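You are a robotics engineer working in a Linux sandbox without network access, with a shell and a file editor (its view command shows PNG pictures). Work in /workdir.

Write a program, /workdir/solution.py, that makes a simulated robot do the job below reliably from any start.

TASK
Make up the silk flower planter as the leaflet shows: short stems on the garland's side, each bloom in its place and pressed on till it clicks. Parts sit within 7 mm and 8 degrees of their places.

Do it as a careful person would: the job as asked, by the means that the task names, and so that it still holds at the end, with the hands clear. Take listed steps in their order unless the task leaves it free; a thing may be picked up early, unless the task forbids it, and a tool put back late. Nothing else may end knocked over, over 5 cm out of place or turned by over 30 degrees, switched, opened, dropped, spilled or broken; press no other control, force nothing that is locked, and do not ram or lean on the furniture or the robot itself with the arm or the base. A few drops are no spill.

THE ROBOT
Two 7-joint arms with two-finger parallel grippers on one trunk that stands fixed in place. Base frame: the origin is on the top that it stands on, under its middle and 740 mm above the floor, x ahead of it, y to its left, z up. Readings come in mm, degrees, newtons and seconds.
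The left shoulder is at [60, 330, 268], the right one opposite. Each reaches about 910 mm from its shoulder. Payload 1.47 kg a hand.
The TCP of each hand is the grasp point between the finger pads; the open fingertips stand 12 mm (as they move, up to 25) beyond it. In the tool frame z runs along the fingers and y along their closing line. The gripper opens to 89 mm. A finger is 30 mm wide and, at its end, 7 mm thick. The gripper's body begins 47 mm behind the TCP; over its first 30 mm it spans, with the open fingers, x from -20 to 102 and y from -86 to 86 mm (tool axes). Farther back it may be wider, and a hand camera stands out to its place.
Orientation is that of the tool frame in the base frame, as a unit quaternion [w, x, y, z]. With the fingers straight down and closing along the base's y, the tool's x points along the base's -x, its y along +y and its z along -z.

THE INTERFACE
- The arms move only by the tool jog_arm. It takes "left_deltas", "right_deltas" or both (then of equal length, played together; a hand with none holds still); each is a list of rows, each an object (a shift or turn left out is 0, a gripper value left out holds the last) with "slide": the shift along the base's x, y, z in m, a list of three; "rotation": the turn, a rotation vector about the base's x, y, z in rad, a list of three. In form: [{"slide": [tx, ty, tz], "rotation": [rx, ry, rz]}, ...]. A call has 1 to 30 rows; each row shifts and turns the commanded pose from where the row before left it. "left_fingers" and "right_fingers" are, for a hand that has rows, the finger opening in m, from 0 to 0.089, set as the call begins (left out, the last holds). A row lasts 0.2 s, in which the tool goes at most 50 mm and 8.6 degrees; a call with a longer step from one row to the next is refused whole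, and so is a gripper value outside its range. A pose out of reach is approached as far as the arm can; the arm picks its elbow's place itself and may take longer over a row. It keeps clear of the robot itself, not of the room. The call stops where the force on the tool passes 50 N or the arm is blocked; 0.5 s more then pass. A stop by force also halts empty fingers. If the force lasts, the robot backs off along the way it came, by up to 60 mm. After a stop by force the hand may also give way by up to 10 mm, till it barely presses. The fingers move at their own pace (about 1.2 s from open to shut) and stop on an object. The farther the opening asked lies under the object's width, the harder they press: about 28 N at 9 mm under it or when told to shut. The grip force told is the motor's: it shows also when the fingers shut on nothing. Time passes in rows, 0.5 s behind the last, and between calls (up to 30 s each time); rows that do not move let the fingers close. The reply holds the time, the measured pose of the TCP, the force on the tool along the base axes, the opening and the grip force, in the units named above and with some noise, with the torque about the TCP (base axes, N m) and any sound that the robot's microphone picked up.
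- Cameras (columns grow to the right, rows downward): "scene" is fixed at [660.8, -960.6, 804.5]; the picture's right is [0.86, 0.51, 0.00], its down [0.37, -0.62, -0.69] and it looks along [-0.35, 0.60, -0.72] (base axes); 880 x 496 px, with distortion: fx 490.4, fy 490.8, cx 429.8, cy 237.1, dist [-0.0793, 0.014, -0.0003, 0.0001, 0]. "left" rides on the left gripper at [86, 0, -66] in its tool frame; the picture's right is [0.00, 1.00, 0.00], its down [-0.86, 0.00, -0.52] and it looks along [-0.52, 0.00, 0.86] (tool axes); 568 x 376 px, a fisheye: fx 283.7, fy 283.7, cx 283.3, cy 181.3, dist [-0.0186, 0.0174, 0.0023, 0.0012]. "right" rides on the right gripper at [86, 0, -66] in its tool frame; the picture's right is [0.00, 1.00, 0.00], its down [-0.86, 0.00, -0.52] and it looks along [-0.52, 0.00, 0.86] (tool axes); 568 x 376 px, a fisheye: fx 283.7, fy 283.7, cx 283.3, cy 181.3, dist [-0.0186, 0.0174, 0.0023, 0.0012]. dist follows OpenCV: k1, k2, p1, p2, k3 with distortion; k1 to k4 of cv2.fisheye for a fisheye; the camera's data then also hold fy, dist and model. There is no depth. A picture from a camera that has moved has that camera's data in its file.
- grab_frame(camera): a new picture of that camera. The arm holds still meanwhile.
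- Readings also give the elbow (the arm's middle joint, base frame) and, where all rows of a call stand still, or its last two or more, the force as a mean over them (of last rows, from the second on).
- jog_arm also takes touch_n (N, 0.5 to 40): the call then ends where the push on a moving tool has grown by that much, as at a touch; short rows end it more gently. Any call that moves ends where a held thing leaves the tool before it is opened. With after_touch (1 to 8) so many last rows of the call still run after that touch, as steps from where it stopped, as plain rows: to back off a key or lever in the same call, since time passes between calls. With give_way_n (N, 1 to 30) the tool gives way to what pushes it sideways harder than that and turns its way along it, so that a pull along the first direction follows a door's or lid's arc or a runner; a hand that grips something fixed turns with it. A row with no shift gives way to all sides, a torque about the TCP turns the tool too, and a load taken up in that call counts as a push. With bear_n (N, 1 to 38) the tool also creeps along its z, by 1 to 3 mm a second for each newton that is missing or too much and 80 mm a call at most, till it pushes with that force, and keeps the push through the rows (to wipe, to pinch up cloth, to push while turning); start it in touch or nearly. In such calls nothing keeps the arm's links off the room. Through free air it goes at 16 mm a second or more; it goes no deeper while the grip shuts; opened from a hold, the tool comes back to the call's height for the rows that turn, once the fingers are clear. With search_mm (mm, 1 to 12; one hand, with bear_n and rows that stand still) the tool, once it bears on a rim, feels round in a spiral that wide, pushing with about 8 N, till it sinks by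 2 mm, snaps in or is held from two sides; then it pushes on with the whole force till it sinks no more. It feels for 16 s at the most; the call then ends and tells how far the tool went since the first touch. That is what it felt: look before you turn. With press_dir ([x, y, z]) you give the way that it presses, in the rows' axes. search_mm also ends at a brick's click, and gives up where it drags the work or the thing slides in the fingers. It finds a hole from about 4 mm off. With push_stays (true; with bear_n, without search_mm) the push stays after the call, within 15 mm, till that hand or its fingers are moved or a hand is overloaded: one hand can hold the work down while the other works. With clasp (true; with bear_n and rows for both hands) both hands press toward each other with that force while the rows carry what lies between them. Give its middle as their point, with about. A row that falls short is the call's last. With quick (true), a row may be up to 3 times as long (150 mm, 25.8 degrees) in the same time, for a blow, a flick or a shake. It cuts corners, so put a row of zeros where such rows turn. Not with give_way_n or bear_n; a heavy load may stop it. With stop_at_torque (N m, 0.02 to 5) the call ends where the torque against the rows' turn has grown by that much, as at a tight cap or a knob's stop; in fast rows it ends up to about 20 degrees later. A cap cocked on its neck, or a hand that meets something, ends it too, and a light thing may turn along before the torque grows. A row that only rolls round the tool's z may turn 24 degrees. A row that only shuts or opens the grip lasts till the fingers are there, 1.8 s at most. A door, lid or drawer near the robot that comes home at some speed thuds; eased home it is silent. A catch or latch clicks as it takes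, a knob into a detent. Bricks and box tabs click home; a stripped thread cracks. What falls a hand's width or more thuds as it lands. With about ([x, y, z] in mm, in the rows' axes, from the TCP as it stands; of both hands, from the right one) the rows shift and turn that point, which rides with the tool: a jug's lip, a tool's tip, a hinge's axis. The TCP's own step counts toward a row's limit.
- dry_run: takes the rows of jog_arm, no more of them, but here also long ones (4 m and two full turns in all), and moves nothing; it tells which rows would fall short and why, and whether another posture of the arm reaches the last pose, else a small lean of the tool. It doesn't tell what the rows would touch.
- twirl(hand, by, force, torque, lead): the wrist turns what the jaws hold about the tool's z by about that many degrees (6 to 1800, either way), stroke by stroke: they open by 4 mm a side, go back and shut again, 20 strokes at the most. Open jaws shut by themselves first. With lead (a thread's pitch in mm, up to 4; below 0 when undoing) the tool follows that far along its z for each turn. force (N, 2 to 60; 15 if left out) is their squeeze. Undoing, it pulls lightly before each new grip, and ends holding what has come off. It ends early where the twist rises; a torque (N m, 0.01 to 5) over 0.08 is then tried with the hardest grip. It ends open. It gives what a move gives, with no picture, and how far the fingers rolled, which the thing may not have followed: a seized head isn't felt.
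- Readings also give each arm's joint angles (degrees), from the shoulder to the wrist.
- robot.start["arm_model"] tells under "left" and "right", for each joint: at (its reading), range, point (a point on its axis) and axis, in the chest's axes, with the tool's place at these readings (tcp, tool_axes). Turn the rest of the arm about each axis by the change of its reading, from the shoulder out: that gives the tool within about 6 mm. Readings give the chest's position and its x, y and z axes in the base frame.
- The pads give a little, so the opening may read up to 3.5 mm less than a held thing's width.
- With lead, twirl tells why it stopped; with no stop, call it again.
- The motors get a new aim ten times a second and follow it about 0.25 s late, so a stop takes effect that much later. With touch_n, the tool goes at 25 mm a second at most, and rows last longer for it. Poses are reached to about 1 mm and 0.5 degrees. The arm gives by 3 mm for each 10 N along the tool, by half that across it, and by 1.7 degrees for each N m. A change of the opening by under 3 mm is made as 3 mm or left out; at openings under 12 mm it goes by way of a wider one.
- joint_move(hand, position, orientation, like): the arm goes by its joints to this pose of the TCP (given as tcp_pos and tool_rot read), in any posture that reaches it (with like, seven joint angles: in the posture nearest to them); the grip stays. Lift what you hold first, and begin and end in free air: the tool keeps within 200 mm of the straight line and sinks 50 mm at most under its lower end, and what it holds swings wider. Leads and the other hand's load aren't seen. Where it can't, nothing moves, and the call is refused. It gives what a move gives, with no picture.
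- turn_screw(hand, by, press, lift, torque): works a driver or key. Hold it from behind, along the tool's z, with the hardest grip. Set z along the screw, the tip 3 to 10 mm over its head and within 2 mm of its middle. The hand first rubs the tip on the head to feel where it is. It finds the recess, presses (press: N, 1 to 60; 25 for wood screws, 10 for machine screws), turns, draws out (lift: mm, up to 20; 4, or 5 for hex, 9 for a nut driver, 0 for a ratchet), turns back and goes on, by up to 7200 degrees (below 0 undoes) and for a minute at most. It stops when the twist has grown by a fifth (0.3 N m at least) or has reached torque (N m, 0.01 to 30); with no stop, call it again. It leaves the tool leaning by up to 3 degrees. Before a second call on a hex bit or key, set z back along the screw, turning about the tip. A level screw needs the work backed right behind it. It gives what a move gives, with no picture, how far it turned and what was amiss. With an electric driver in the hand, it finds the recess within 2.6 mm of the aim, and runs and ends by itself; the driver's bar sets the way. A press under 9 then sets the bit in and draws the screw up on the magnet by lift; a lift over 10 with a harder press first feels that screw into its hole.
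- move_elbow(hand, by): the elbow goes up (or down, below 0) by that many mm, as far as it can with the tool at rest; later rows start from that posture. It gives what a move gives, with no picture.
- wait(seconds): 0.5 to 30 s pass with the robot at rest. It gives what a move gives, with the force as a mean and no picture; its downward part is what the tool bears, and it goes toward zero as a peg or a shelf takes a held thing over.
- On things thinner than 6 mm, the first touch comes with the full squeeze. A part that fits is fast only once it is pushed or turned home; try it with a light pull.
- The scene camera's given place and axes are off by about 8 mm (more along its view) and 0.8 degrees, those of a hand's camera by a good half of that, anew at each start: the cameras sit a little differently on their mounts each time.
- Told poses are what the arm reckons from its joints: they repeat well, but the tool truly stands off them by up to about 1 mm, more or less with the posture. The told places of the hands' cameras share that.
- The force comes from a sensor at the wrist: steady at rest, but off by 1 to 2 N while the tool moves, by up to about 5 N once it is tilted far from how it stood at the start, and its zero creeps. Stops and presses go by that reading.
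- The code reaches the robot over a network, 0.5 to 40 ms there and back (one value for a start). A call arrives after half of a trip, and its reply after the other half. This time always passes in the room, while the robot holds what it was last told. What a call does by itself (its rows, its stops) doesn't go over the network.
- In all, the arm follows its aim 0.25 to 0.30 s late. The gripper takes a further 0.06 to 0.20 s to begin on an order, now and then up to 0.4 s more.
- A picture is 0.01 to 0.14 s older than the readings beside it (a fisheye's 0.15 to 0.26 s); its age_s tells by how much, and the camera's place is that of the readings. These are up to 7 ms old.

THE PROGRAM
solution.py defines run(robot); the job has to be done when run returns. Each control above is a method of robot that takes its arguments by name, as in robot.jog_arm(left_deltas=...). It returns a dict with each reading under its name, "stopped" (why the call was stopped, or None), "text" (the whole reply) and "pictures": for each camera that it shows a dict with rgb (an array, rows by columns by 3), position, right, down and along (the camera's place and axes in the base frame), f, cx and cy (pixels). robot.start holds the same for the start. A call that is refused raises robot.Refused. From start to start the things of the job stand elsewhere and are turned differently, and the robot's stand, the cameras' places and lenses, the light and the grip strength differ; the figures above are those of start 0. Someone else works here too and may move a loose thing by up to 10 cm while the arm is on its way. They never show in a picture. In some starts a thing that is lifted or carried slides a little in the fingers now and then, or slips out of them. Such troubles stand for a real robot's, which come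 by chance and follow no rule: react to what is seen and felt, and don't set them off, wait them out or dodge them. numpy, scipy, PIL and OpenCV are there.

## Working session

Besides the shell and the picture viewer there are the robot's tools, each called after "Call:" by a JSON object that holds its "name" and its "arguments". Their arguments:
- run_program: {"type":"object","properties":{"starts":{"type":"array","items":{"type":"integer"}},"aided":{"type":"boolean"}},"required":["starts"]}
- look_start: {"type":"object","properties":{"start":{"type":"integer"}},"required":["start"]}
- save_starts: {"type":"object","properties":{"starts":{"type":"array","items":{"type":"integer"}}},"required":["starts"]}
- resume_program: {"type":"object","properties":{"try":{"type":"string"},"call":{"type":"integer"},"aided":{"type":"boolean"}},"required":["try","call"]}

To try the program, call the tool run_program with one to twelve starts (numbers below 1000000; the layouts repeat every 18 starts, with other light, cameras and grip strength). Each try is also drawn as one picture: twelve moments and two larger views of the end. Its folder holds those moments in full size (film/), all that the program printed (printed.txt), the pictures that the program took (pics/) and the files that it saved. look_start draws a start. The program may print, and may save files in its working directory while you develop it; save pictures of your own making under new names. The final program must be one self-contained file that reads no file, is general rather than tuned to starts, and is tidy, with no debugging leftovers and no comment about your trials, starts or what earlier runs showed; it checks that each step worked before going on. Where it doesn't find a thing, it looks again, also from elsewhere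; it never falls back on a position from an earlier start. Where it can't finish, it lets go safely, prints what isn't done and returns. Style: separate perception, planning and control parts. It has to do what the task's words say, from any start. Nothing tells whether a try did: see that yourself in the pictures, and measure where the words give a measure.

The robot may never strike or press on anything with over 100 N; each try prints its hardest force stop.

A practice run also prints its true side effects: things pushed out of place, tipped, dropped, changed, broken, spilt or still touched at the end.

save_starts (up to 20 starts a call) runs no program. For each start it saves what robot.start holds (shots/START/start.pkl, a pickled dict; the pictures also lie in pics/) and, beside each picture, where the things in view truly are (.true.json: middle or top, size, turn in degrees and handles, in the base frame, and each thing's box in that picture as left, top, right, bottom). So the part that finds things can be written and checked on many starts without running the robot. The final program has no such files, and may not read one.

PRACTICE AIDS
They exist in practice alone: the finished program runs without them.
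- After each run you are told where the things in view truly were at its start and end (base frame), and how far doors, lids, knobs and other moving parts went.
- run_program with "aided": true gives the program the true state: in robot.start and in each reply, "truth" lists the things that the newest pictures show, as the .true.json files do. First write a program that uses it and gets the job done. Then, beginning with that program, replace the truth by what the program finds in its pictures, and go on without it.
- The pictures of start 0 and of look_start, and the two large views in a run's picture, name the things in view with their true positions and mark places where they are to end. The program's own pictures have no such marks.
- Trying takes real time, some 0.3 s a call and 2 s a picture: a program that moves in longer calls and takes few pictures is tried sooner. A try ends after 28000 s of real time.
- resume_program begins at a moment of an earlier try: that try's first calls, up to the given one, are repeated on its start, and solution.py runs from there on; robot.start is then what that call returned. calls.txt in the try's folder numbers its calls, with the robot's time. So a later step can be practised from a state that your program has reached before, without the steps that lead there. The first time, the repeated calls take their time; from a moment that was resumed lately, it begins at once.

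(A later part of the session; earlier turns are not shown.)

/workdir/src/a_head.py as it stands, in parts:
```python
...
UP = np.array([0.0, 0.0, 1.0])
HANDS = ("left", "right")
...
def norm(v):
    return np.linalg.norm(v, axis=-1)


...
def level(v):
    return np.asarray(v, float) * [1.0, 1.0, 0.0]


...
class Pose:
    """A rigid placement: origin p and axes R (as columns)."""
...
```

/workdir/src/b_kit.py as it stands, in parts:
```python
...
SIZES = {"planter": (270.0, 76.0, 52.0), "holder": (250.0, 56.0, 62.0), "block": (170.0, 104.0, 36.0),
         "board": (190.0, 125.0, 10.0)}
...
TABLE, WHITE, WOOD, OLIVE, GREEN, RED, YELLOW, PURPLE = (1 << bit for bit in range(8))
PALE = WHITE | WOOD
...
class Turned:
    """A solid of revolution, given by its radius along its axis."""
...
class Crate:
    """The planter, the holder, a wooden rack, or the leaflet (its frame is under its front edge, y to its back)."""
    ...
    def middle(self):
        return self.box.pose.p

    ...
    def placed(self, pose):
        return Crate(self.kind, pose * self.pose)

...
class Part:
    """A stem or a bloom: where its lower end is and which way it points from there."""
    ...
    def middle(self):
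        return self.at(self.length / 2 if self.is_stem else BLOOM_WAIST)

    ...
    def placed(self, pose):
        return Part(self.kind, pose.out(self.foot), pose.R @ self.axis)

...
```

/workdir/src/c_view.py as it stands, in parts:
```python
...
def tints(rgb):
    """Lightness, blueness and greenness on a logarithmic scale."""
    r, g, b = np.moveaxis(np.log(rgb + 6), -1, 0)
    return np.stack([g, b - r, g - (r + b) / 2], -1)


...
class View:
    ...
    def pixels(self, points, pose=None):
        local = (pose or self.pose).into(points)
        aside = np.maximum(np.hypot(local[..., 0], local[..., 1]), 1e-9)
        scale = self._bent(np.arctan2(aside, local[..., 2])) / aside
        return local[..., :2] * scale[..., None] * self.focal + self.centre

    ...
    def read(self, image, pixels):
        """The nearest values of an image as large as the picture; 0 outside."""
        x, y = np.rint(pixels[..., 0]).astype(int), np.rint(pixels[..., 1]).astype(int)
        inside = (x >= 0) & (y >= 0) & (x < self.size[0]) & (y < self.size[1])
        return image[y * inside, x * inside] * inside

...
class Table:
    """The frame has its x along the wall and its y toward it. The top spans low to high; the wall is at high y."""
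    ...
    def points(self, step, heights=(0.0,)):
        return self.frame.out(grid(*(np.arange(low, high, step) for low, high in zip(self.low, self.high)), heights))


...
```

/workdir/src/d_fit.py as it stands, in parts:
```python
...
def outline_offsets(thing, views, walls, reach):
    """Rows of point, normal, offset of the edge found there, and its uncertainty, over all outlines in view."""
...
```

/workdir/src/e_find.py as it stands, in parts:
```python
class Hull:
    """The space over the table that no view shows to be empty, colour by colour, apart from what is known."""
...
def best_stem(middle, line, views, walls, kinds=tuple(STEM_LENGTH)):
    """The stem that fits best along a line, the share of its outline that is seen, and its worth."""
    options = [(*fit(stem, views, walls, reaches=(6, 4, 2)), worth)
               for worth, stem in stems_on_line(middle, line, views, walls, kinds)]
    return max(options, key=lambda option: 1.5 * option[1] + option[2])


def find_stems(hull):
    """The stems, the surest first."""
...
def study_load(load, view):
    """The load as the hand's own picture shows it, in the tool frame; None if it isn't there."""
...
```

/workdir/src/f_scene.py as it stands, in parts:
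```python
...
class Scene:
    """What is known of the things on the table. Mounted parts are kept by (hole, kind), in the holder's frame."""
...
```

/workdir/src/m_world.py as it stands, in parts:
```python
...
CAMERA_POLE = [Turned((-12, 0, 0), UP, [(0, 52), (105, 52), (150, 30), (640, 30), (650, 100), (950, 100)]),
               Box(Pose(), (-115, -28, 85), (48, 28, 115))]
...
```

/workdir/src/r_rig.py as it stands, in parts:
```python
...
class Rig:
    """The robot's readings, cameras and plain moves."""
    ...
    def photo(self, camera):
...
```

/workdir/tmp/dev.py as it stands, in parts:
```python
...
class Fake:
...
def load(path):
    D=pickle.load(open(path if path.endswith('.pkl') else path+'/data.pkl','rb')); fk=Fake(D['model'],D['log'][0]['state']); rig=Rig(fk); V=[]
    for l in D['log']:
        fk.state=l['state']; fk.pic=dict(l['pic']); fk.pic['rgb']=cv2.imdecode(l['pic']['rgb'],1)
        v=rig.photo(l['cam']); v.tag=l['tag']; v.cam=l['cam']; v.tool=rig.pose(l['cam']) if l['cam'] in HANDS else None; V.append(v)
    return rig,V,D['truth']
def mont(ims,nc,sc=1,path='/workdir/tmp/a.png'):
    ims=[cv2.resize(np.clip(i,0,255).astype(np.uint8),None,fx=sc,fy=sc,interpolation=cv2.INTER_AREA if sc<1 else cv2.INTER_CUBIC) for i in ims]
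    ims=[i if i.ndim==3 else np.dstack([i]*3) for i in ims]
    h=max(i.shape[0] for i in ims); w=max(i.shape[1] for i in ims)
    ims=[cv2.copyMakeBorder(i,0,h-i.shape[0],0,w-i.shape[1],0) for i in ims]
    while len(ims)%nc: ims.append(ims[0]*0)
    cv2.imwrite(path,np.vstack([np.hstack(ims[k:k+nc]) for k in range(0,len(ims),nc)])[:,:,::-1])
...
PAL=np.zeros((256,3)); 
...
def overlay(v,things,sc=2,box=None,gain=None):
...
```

View /workdir/runs/016_start5/film.png

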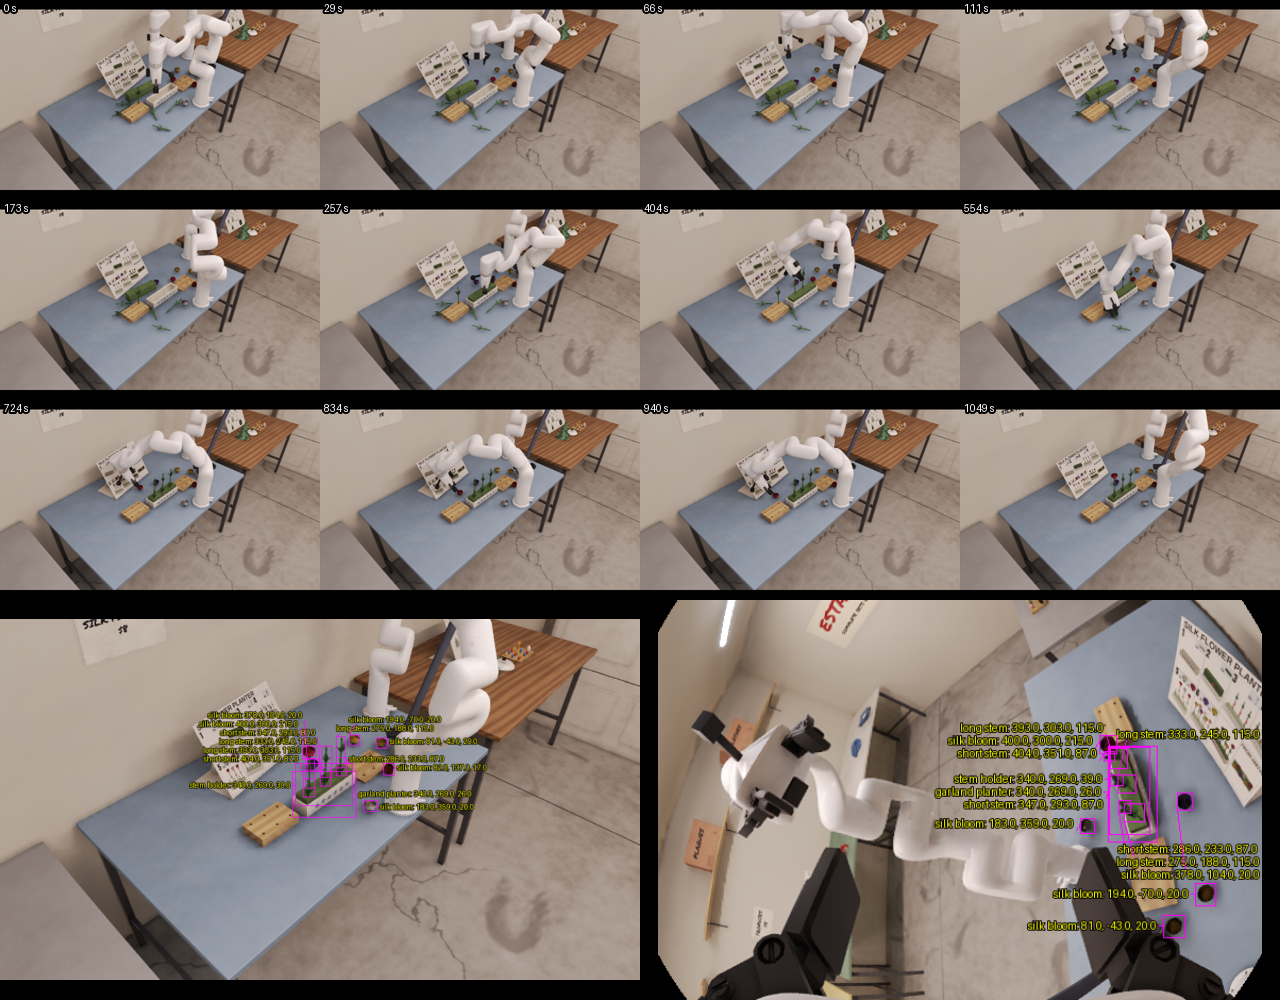

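```bash
cd /workdir && cat >> tmp/dev.py <<'EOF'

def undump(d):
    return Crate(d[0],Pose(d[1],d[2])) if d[0] in SIZES or d[0]=='leaflet' else Part(*d)
class Run:
    def __init__(s,name):
        s.D=D=pickle.load(open(glob.glob('/workdir/runs/'+name+'/data.pkl')[0],'rb')); s.L=D['log']; s.E=D['events']
        s.fk=Fake(D['model'],s.L[0]['state']); s.rig=Rig(s.fk); t=D['table']; s.table=Table(Pose(t[0],t[1]),t[2],t[3]); s.cache={}
        for k,l in enumerate(s.L):
            if len(s.rig.cameras[l['cam']].table_tints)<7: s.view(k)
        s.cache={}
    def at(s,n): return max(k for k,l in enumerate(s.L) if l['n']<=n)
    def corr(s,k,cam):
        return next((l['corr'] for l in s.L[k:] if l['cam']==cam),None)
    def view(s,k,corr=None):
        l=s.L[k]; s.fk.state=l['state']; s.fk.pic=dict(l['pic']); s.fk.pic['rgb']=cv2.imdecode(l['pic']['rgb'],1)
        s.rig.loads=dict.fromkeys(HANDS)
        if l['load']: s.rig.loads[l['cam']]=undump(l['load'])
        s.rig.cameras[l['cam']].correction=l['corr'] if corr is None else corr
        v=s.rig.photo(l['cam']); v.number=k; v.tag=l['tag']; v.cam=l['cam']; v.load=s.rig.loads.get(l['cam']); v.truth=l['truth']; return v
    def views(s,ks,last=None):
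        last=max(ks)+1 if last is None else last
        def c(k):
            x=s.corr(last,s.L[k]['cam']); return [l['corr'] for l in s.L if l['cam']==s.L[k]['cam']][-1] if x is None else x
        return [s.view(k,c(k)) for k in ks]
    def event(s,what,n): return [e for e in s.E if e['what']==what and e['n']<=n][-1]
    def scene(s,e):
        feet=[Turned(level(a.shoulder),UP,[(0,75),(300,75)]) for a in s.rig.arms.values()]
        sc=Scene(s.table,CAMERA_POLE+feet); sc.crates={c[0]:undump(c) for c in e['crates']}; sc.loose=[undump(p) for p in e['loose']]
        sc.mounted={k:undump(p) for k,p in e['mounted'].items()}; return sc
def zoom(v,things,at,h=150,sc=2,gain=None): return overlay(v,things,sc,(at,h),gain)
EOF
cat > tmp/q.py <<'EOF'
exec(open('/workdir/tmp/dev.py').read())
ims=[]
for name,ns in (('016_start0',(283,288,143)),('016_start5',(446,450,671))):
    R=Run(name)
    for n in ns:
        v=R.view(R.at(n)); b=v.load.placed(v.tool)
        rows=outline_offsets(b,[v.bare],(),10); seen=study_load(v.load,v)
        print(name,n,len(rows),np.isfinite(rows[:,6]).sum(),seen is not None, np.nanmedian(np.abs(rows[:,6])))
        a=overlay(v.bare,[b],1); ims.append(a[100:]); ims.append(PAL[v.bare.classes][100:])
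ims=[i[:,130:440] for i in ims]
mont(ims,4,1.2)
EOF
python3 tmp/q.py; grep "stock" runs/016_start1/printed.txt | cut -c1-330 | head -5;  grep "stock" runs/016_start5/printed.txt | cut -c1-330 | head -3; sed -n '/^\[181/,/^\[190/p' runs/016_start1/printed.txt | cut -c1-200;  sed -n '/^\[263/,/^\[269/p' runs/016_start1/printed.txt | cut -c1-200; grep -n "^21[0-6]\b" runs/016_start0/calls.txt | cut -c1-250
```

```text
016_start0 283 72 68 True 1.20948897327522
016_start0 288 11 10 False 0.9634061076799469
016_start0 143 17 17 True 0.30562462398994494
016_start5 446 18 12 True 0.7402848047554249
016_start5 450 13 11 False 1.1521103386856315
016_start5 671 30 29 True 0.4546449874121167
[ 51   66s cpu  13] stock 13 views; unseen ['short'] | holder[409,-210,31] leaflet[528,-6,132] planter[321,-245,26] block[164,-66,18] board[543,-449,5] long[295,174,8] long[310,-36,14] short[395,-50,16] short[230,17,16] long[137,-213,15] red[440,-502,26] red[620,-344,26] white[496,-398,37] yellow[330,-389,29] yellow[289,-327,29]
[ 82  116s cpu  29] stock 21 views; unseen ['short'] | holder[410,-210,31] leaflet[528,-5,132] planter[321,-245,26] block[165,-66,18] board[544,-448,5] long[295,174,8] long[310,-36,14] short[230,17,17] short[395,-50,16] long[138,-213,16] red[621,-344,26] red[441,-502,25] white[496,-398,37] yellow[331,-389,29] yellow[289,-327,29]
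[115  177s cpu  49] stock 28 views; unseen ['short'] | holder[410,-210,31] leaflet[528,-5,132] planter[321,-245,26] block[165,-66,18] board[544,-448,5] long[295,174,8] long[310,-35,14] short[230,17,16] short[395,-50,16] long[137,-213,15] red[441,-502,26] red[620,-344,26] white[496,-398,37] yellow[289,-327,28] yellow[331,-389,29]
[145  235s cpu  67] stock 34 views; unseen ['short'] | holder[410,-210,31] leaflet[528,-5,132] planter[321,-245,26] block[165,-66,18] board[544,-448,5] long[295,174,9] long[310,-35,14] short[231,17,17] short[395,-50,16] long[138,-213,15] red[621,-344,26] red[441,-502,25] white[496,-397,37] yellow[289,-327,29] yellow[331,-389,29]
[236  386s cpu  79] stock 10 views; unseen ['short'] | holder[416,-630,31] leaflet[527,-6,132] planter[320,-245,26] block[164,-66,18] board[543,-449,5] long[295,174,8] long[310,-35,15] short[230,17,16] short[395,-50,16] long[137,-212,15] red[441,-502,26] red[620,-344,26] white[496,-398,37] yellow[289,-326,27] yellow[330,-388,27]
[ 50   67s cpu  14] stock 13 views; unseen ['long'] | holder[497,221,31] leaflet[617,73,132] planter[340,269,26] block[534,435,18] board[157,96,5] long[263,378,14] long[631,420,14] short[411,449,15] short[620,347,16] short[362,588,15] red[243,68,26] red[82,137,17] white[183,358,26] yellow[194,-70,26] yellow[79,-43,26] purple[379
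[ 83  124s cpu  28] stock 21 views; unseen ['long'] | holder[497,220,31] leaflet[617,73,132] planter[340,268,26] block[535,434,18] board[158,96,5] long[263,378,14] long[631,420,14] short[621,347,16] short[411,449,16] short[360,588,14] red[243,68,26] red[81,138,16] white[183,358,26] yellow[81,-43,28] yellow[195,-70,27] purple[379
[112  176s cpu  44] stock 28 views; unseen [] | holder[497,220,31] leaflet[617,73,132] planter[340,268,26] block[535,434,18] board[158,96,5] long[263,377,14] long[631,420,14] short[621,347,15] short[411,449,16] short[364,587,15] long[514,368,93] red[243,68,26] red[81,138,16] white[183,358,26] yellow[81,-43,28] yellow[195,-70,27]
[181  306s cpu  70] load d [-2.9 -0.8  1.5] 1.6 | err [ 0.1 -0.8 -1. ] yaw -0.04 tilt 1.4/0
[182  306s cpu  70]    jog 1 [ 319.8 -243.1  128.5] F [ 0.3  0.3 -0.5] w 55.9 23.9  
[183  309s cpu  70]    jog 9 [ 320.  -243.5  117.5] F [ 0.5 -0.2  1.8] w 55.9 24.5  
[184  310s cpu  70]    jog 8 [ 319.9 -243.   101.6] F [-0.7  0.2  0.8] w 55.9 24.3 stopped in row 2 (right hand): the force on the tool changed by as muc 
[184  310s cpu  70] TROUBLE the holder sticks 23 mm above its place ['run', 'run', 'advance', 'seat_holder', 'sink']
Trouble: the holder sticks 23 mm above its place.
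[190  324s cpu  70] load d [ 7.8  0.7 -0.6] 10.0 | err [-1.3  1.1 -0.2] yaw 0.25 tilt 10.2/11
[263  438s cpu  89] restudy holder moved [-0.1 -0.1 -0.2] err [-1.3  0.2 -0.2] yaw 0.47 tilt 0.2/0
[268  446s cpu  89]    jog 9 [ 415.9 -630.1   79.5] F [0.7 0.1 0.9] w 75.7 0.5 stopped in row 5 (right hand): the force on the tool changed by as muc 
[268  446s cpu  89] TROUBLE the fingers came to a stop 9 mm short of the holder ['advance', 'pick', 'grip']
Trouble: the fingers came to a stop 9 mm short of the holder.
[307  497s cpu  96] stock 10 views; unseen ['short'] | holder[415,-571,31] leaflet[528,-6,132] planter[320,-245,26] block[165,-65,18] board[543,-449,5] long[295,174,8] long[310,-35,14] short[230,17,16
[332  537s cpu 105] stock 15 views; unseen ['short'] | holder[415,-571,31] leaflet[528,-6,132] planter[321,-245,26] block[165,-66,18] board[543,-449,5] long[295,174,9] long[310,-35,15] short[230,17,16
[363  588s cpu 115] stock 22 views; unseen ['short'] | holder[415,-571,31] leaflet[528,-6,132] planter[320,-246,26] block[165,-66,18] board[543,-449,5] long[295,174,9] long[310,-36,14] short[230,17,16
[394  646s cpu 127] stock 28 views; unseen ['short'] | holder[415,-571,31] leaflet[528,-5,132] planter[321,-245,26] block[165,-66,18] board[544,-448,5] long[295,174,9] long[310,-35,14] short[231,17,17
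[394  646s cpu 127] PLAN right holder [ 415.4 -571.3   31. ] -> [ 320.7 -245.5   39. ] mount True cost 0+10+17 open 76
[404  672s cpu 128] restudy holder moved [-0.2  0.  -0.3] err [-0.9  0.7 -0.3] yaw 0.16 tilt 0.3/0
[409  679s cpu 128]    jog 9 [ 415.1 -571.2   71.1] F [1.  0.2 0.4] w 75.7 0.1  
[410  681s cpu 128]    jog 1 [ 415.1 -571.3   71.3] F [0.8 0.6 0.4] w 55.9 24.9  
[412  686s cpu 128] picked right holder [ 415.1 -571.3   30.7] -> [ 320.7 -245.5   39. ] mount True cost 0+1+17 open 76 w 55.9
[419  693s cpu 128] load d [-0.5  0.5 -0.4] 0.7 | err [-1.6  0.3 -0. ] yaw -0.81 tilt 11.3/11
[423  699s cpu 128] load d [ 0.8  0.6 -0. ] 0.7 | err [-1.   0.5  0.1] yaw -0.28 tilt 0.8/1
[424  700s cpu 128]    jog 1 [ 322.3 -246.2  127. ] F [ 0.9  0.6 -0.9] w 55.9 24.7  
[425  702s cpu 128]    jog 9 [ 322.3 -245.2  121.2] F [ 1.2  0.6 -1.2] w 55.9 24.2 stopped in row 8 (right hand): the force on the tool changed by as muc 
[426  703s cpu 128]    jog 1 [ 322.7 -245.3  126.8] F [ 0.9  0.5 -1.4] w 55.9 24.5  
[427  704s cpu 128]    jog 1 [ 320.5 -244.4  127.4] F [ 1.   0.5 -1. ] w 55.9 24.8  
[428  706s cpu 128]    jog 9 [ 320.  -243.8  120.3] F [ 0.6 -0.2 -1.5] w 55.9 24.5 stopped in row 8 (right hand): the force on the tool changed by as muc 
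[429  707s cpu 128]    jog 1 [ 320.2 -243.5  127.2] F [ 0.8  0.7 -1.1] w 55.9 24.0  
[430  708s cpu 128]    jog 1 [ 324.9 -247.9  127.6] F [ 0.9  0.6 -1. ] w 55.9 24.4  
[431  710s cpu 128]    jog 9 [ 324.3 -246.8  121.5] F [ 1.   0.6 -0.1] w 55.9 24.3 stopped in row 9 (right hand): the force on the tool changed by as muc 
[432  711s cpu 128]    jog 1 [ 324.1 -247.   126.1] F [ 1.   0.6 -1.6] w 55.9 24.4  
[433  711s cpu 128]    jog 1 [ 320.2 -246.8  128. ] F [ 0.7  0.9 -1.4] w 55.9 24.5  
[434  714s cpu 128]    jog 9 [ 320.7 -245.5  115.4] F [ 1.1  1.  -1. ] w 55.9 24.2  
[435  717s cpu 128]    jog 8 [ 320.  -245.9   79.3] F [2.  0.3 1.5] w 55.9 24.1  
[440  724s cpu 128] garland True -45
[452  742s cpu 130] calib left [-2.51, 0.58, 0.69, 0.19, 0.17, 0.15] True
[452  742s cpu 135] PLAN right long [310.3 -35.5  14.3] -> [ 407.6 -310.   114.5] mount True cost 12+33+8 open 26
[462  767s cpu 135] restudy long moved [-0.8 -0.   0.8] err mid [-1.5  0.5  1. ] foot [-1.8  0.7  0.5] tip [-1.2  0.3  1.6] lean 82.7/83
[468  779s cpu 138]    jog 9 [308.1 -40.5  32.6] F [1.  0.2 0. ] w 25.7 0.1  
[469  780s cpu 138]    jog 1 [308.1 -40.5  32.6] F [ 1.   0.6 -0.3] w 6.0 23.5  
[471  785s cpu 138] picked right long [309.5 -35.5  15. ] -> [ 407.6 -310.   114.5] mount True cost 12+29+9 open 26 w 6.0
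[478  794s cpu 138] load dfoot [-0.9 -2.1 -0.1] dang 1.1 | err mid [1.6 3.  2.9] foot [11.4 -7.   2.1] tip [-8.2 13.1  3.6] lean 39.2/40
[478  794s cpu 138] holder err [-1.3  0.2 -0.2] yaw -0.11 tilt 0.0/0
[483  801s cpu 138] load dfoot [-0.5  1.1  0.5] dang 0.9 | err mid [4.9 0.4 0.8] foot [ 2.6 -1.   0.8] tip [7.2 1.8 0.8] lean 1.1/1
[484  802s cpu 138]    jog 1 [ 423.1 -310.3  160.2] F [ 1.1  0.1 -0.4] w 6.0 24.2  
[485  804s cpu 138]    jog 9 [ 423.4 -310.3  149.1] F [ 1.4  0.6 -0.6] w 6.0 24.0  
[486  808s cpu 138]    jog 8 [ 423.2 -310.3  111.4] F [1.2 0.2 1.2] w 6.0 23.8  
[494  819s cpu 138] stem stands 5 err mid [ 3.3 -0.1 -0.4] foot [ 3.7  0.  -0.4] tip [ 2.9 -0.2 -0.4] lean 0.3/0
[494  819s cpu 145] PLAN right long [ 137.8 -213.1   15.3] -> [ 345.8 -250.4  114.3] mount True cost 17+56+11 open 26
[501  832s cpu 145] restudy long moved [-1.2  0.4 -0.3] err mid [-1.4  1.3  1. ] foot [-1.8  1.2  0.6] tip [-1.   1.5  1.4] lean 82.8/83
[509  848s cpu 149]    jog 9 [ 143.5 -217.4   34.7] F [ 0.9  0.5 -0.8] w 26.0 0.0  
[510  849s cpu 149]    jog 1 [ 143.5 -217.4   34.6] F [ 1.   0.4 -0.7] w 6.0 24.1  
[512  854s cpu 149] picked right long [ 136.6 -212.7   15. ] -> [ 345.8 -250.4  114.3] mount True cost 35+52+13 open 26 w 6.0
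[513  856s cpu 150] REFUSED joint_move it found no way there; nothing moved
[514  858s cpu 150] REFUSED joint_move it found no way there; nothing moved
[514  858s cpu 150] REFUSED joint_move it found no way there; nothing moved
[515  860s cpu 150] REFUSED joint_move it found no way there; nothing moved
[515  860s cpu 150] TROUBLE the right arm finds no free way ['run', 'advance', 'plant_stem', 'inspect', 'travel']
Trouble: the right arm finds no free way.
[520  868s cpu 150] load dfoot [-1.8  0.9 -0.2] dang 0.2 | err mid [0.8 1.6 0.8] foot [  6.5 -96.7   1.6] tip [ -4.9 100.    0.1] lean 82.5/82
Not done: long, long, short, short, short, red, white, red, yellow, purple, yellow
[525  880s cpu 150] end; pictures 116
210:210 322.1 s jog_arm
211:211 323.5 s jog_arm
212:212 325.4 s jog_arm
213:213 328.6 s jog_arm
214:214 329.9 s joint_move
215:215 331.9 s joint_move
216:216 334.3 s joint_move
```

View /workdir/tmp/a.png

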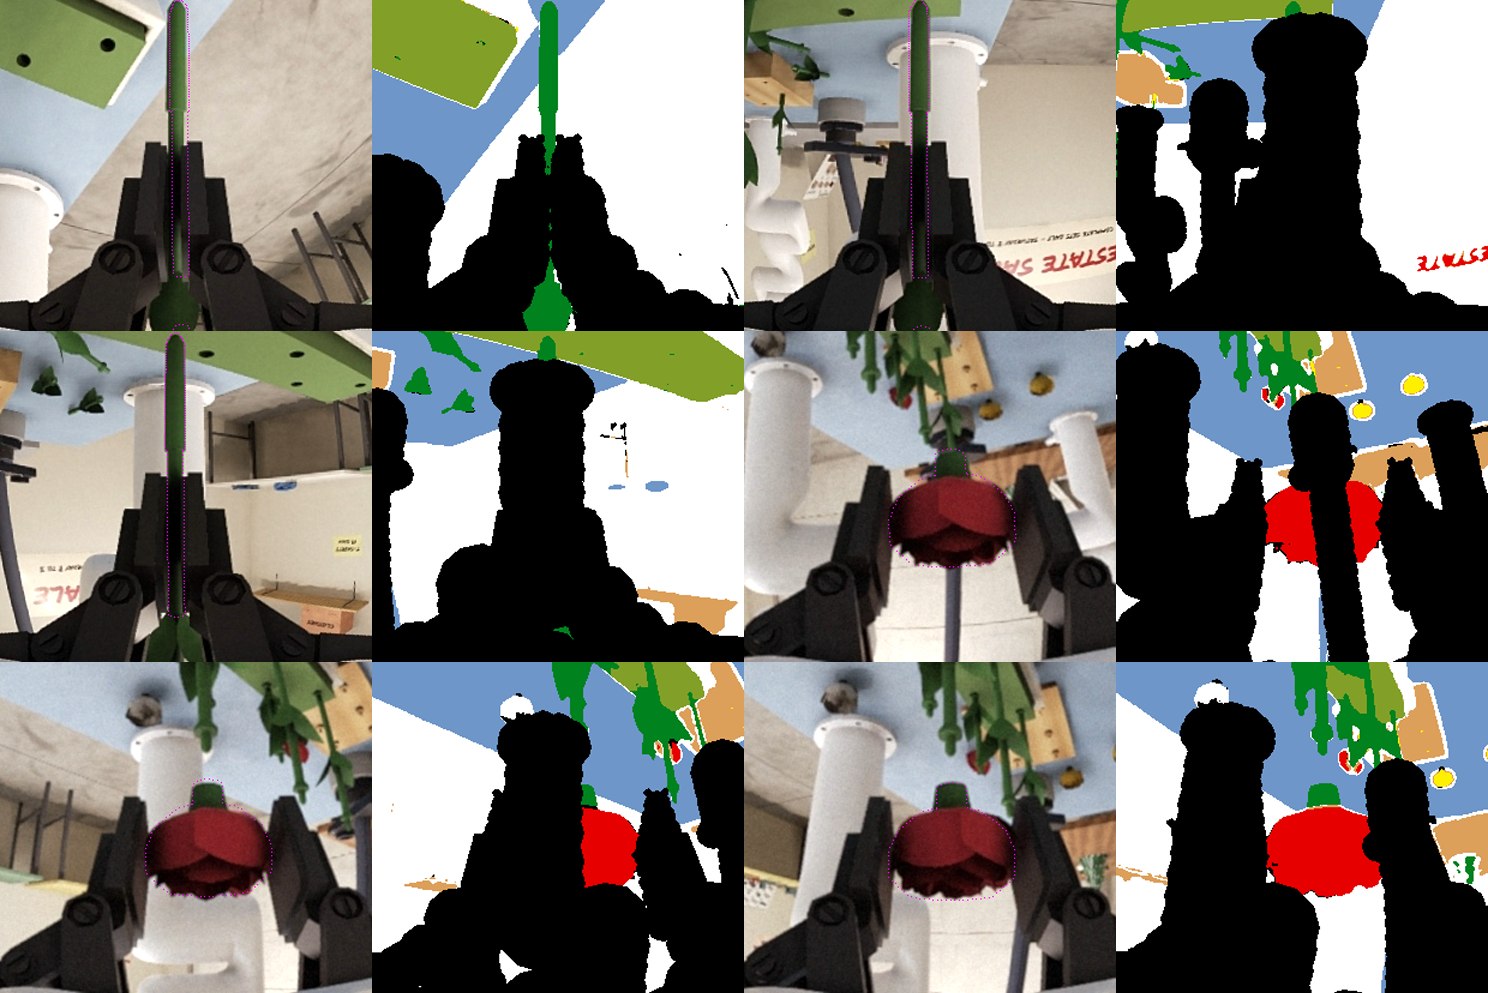

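```bash
cd /workdir && cat > tmp/q.py <<'EOF'
exec(open('/workdir/tmp/dev.py').read())
R=Run('016_start1')
for k in range(R.at(255),R.at(275)+1):
    print(k,R.L[k]['n'],R.L[k]['tag'],np.round(R.L[k]['state']['right_tcp_pos']),[t['centre'] for t in R.L[k]['truth'] if 'holder' in t['name']])
ims=[]
for name,n,foot,kind in (('016_start1',51,(144,-92,4),'short'),('016_start5',50,(513.5,367.6,4),'long')):
    R=Run(name); e=R.event('stock',n); V=R.views(e['views'],R.at(n)+1); sc=R.scene(e)
    p=Part(kind,np.array(foot,float),UP)
    hull=Hull(V,sc.table,sc.crates.values(),sc.fixtures); P=hull.points(GREEN); near=P[norm(level(P-p.foot))<25]
    print(len(P),len(near),np.histogram(P[norm(level(P-p.foot))<7][:,2],np.arange(0,200,10))[0])
    print(best_stem(p.middle,UP,V,hull.walls))
    for _ in range(3): print([(s.kind,s.middle.round()) for s in find_stems(hull)])
    for v in V:
        if v.read(~v.hidden,v.pixels(p.middle)) and len(ims)<(12 if kind=='short' else 24):
            ims.append(zoom(v,[p],p.middle,110)); v.rgb=PAL[v.classes]; ims.append(zoom(v,[],p.middle,110,gain=1))
mont(ims,6,1)
EOF
python3 tmp/q.py
```

```text
61 254 survey [203. -48. 770.] [[417.0, -630.0, 31.0]]
62 260 pick [ 430. -610.  152.] [[417.0, -630.0, 31.0]]
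63 263 pick [ 426. -650.  152.] [[417.0, -630.0, 31.0]]
64 267 f [ 416. -630.  135.] [[417.0, -630.0, 31.0]]
65 271 run [ 416. -629.  135.] [[416.0, -572.0, 31.0]]
66 275 survey [ 450. -574.  365.] [[416.0, -572.0, 31.0]]
3247 277 [ 0  0  0  0  0  1 21 45 16 11  2  9  0  0  0  0  0  0  0]
(Part(kind='short', foot=array([141.23, -87.64,   1.76]), axis=array([ 0.01, -0.01,  1.  ])), np.float64(0.35698924731182796), np.float64(0.3721054421903306))
[('long', array([310., -36.,  14.])), ('long', array([295., 174.,   8.])), ('short', array([395., -50.,  15.])), ('short', array([230.,  17.,  16.])), ('long', array([ 137., -214.,   15.]))]
[('long', array([310., -35.,  14.])), ('long', array([295., 174.,   8.])), ('short', array([395., -50.,  15.])), ('short', array([230.,  17.,  16.])), ('long', array([ 137., -213.,   15.]))]
[('long', array([310., -35.,  14.])), ('long', array([295., 174.,   8.])), ('short', array([395., -50.,  15.])), ('short', array([230.,  17.,  16.])), ('long', array([ 137., -213.,   15.]))]
3634 384 [ 0  0  0  0  0  0  0  0  0  0  0 12 45 45 25  5  5  8  0]
(Part(kind='long', foot=array([513.44, 367.55,   3.56]), axis=array([-0.,  0.,  1.])), np.float64(0.29124579124579125), np.float64(0.41369802240769127))
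[('long', array([263., 378.,  13.])), ('short', array([411., 450.,  15.])), ('long', array([631., 420.,  14.])), ('short', array([621., 347.,  16.])), ('short', array([365., 587.,  16.]))]
[('long', array([263., 378.,  13.])), ('short', array([411., 449.,  15.])), ('short', array([621., 347.,  16.])), ('long', array([631., 420.,  14.])), ('short', array([359., 588.,  14.]))]
[('long', array([263., 378.,  13.])), ('short', array([411., 450.,  15.])), ('long', array([631., 420.,  14.])), ('short', array([621., 347.,  16.])), ('short', array([362., 587.,  15.]))]
```

View /workdir/tmp/a.png

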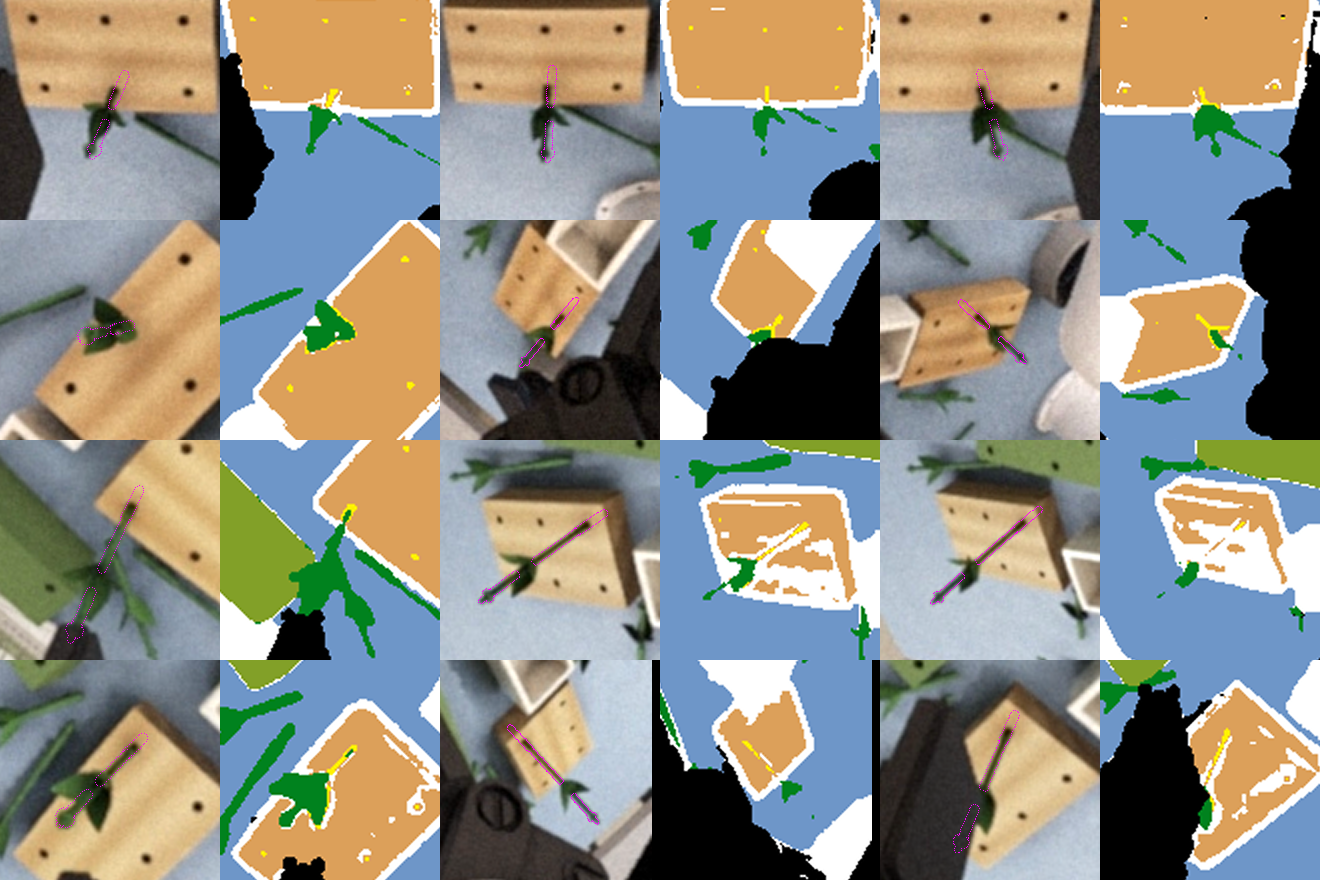

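```bash
cd /workdir && cat > tmp/q.py <<'EOF'
exec(open('/workdir/tmp/dev.py').read())
def newcls(v,dl=-0.25,dg=0.045):
    sm=cv2.GaussianBlur(v.rgb,(0,0),0.7)
    ground=tints(cv2.morphologyEx(sm,cv2.MORPH_CLOSE,np.ones((9,9))))
    d=v.tint-ground; c=v.classes.copy()
    thin=(d[...,0]<dl)&(d[...,2]>dg)&(c&(TABLE|PALE|YELLOW)>0)
    c[thin]=GREEN
    return c,d
ims=[]
for name,n,foot,kind in (('016_start1',51,(141,-88,3),'short'),('016_start5',50,(513.5,367.6,4),'long')):
    R=Run(name); e=R.event('stock',n); V=R.views(e['views'],R.at(n)+1); sc=R.scene(e)
    p=Part(kind,np.array(foot,float),UP); m=0
    for v in V:
        if v.read(~v.hidden,v.pixels(p.middle)):
            c,d=newcls(v); px=v.pixels(p.at(np.array([42,48,54,p.length-30,p.length-20,p.length-11])))
            print(v.read(d[...,0],px).round(2),v.read(d[...,2],px).round(2))
            m+=1
            if m in(1,3,5):
                ims.append(overlay(v,[],1)); ims.append(PAL[c])
mont(ims,4,0.66)
EOF
python3 tmp/q.py
```

```text
[-1.06 -0.95 -0.65 -0.64 -0.63 -0.74] [0.32 0.32 0.12 0.38 0.18 0.26]
[-1.31 -1.05 -0.49 -0.58 -0.5  -0.95] [0.15 0.2  0.06 0.26 0.1  0.23]
[-0.91 -1.03 -0.27 -0.06 -0.59 -0.49] [0.11 0.24 0.08 0.11 0.15 0.22]
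[-0.54 -0.47 -0.42 -0.06 -0.1  -0.02] [0.18 0.3  0.33 0.08 0.03 0.06]
[-0.9  -0.6  -0.49 -0.22 -0.14 -0.17] [0.32 0.1  0.1  0.12 0.1  0.19]
[-0.49 -0.65 -0.35 -0.4  -0.36 -0.69] [0.14 0.22 0.14 0.03 0.09 0.17]
[-1.01 -0.6  -0.44 -0.5  -0.47 -0.86] [0.18 0.04 0.15 0.07 0.05 0.18]
[-1.03 -0.88 -0.76 -0.25 -0.62 -0.39] [0.26 0.26 0.2  0.05 0.25 0.3 ]
[-0.26 -0.37 -0.19 -0.13 -0.24 -0.13] [0.03 0.11 0.04 0.25 0.16 0.14]
[-0.77 -0.84 -0.74 -0.66 -0.56 -0.6 ] [0.22 0.31 0.33 0.31 0.24 0.35]
[-1.03 -0.83 -0.86 -0.52 -0.37 -0.23] [0.22 0.17 0.18 0.12 0.22 0.22]
[-1.04 -1.02 -1.   -0.34 -0.4  -0.8 ] [0.29 0.29 0.22 0.1  0.11 0.25]
[-0.53 -0.41 -0.28 -0.06 -0.34 -0.03] [0.33 0.28 0.19 0.02 0.29 0.12]
[-0.96 -0.9  -0.71 -0.83 -0.82 -0.82] [0.29 0.28 0.19 0.05 0.14 0.24]
[-1.02 -0.85 -0.61 -0.81 -0.71 -0.87] [0.22 0.17 0.09 0.12 0.14 0.17]
[-0.77 -0.73 -0.74 -0.08 -0.58 -0.58] [0.2  0.27 0.24 0.02 0.22 0.29]
[-0.8  -0.58 -0.53 -0.59 -0.57 -0.6 ] [0.17 0.11 0.1  0.07 0.1  0.12]
[-1.01 -0.8  -0.66 -0.01 -0.   -0.02] [ 0.26  0.25  0.2   0.04  0.02 -0.  ]
[-0.41 -0.43 -0.41 -0.03  0.   -0.1 ] [0.32 0.32 0.3  0.01 0.04 0.09]
[-1.25 -1.13 -1.03 -0.63 -0.98 -0.36] [0.26 0.21 0.17 0.29 0.21 0.2 ]
[-0.24 -0.24 -0.33 -0.18 -0.19 -0.1 ] [0.13 0.13 0.13 0.13 0.18 0.21]
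[-0.91 -0.79 -0.64 -0.72 -0.82 -0.69] [0.29 0.22 0.2  0.31 0.3  0.27]
```

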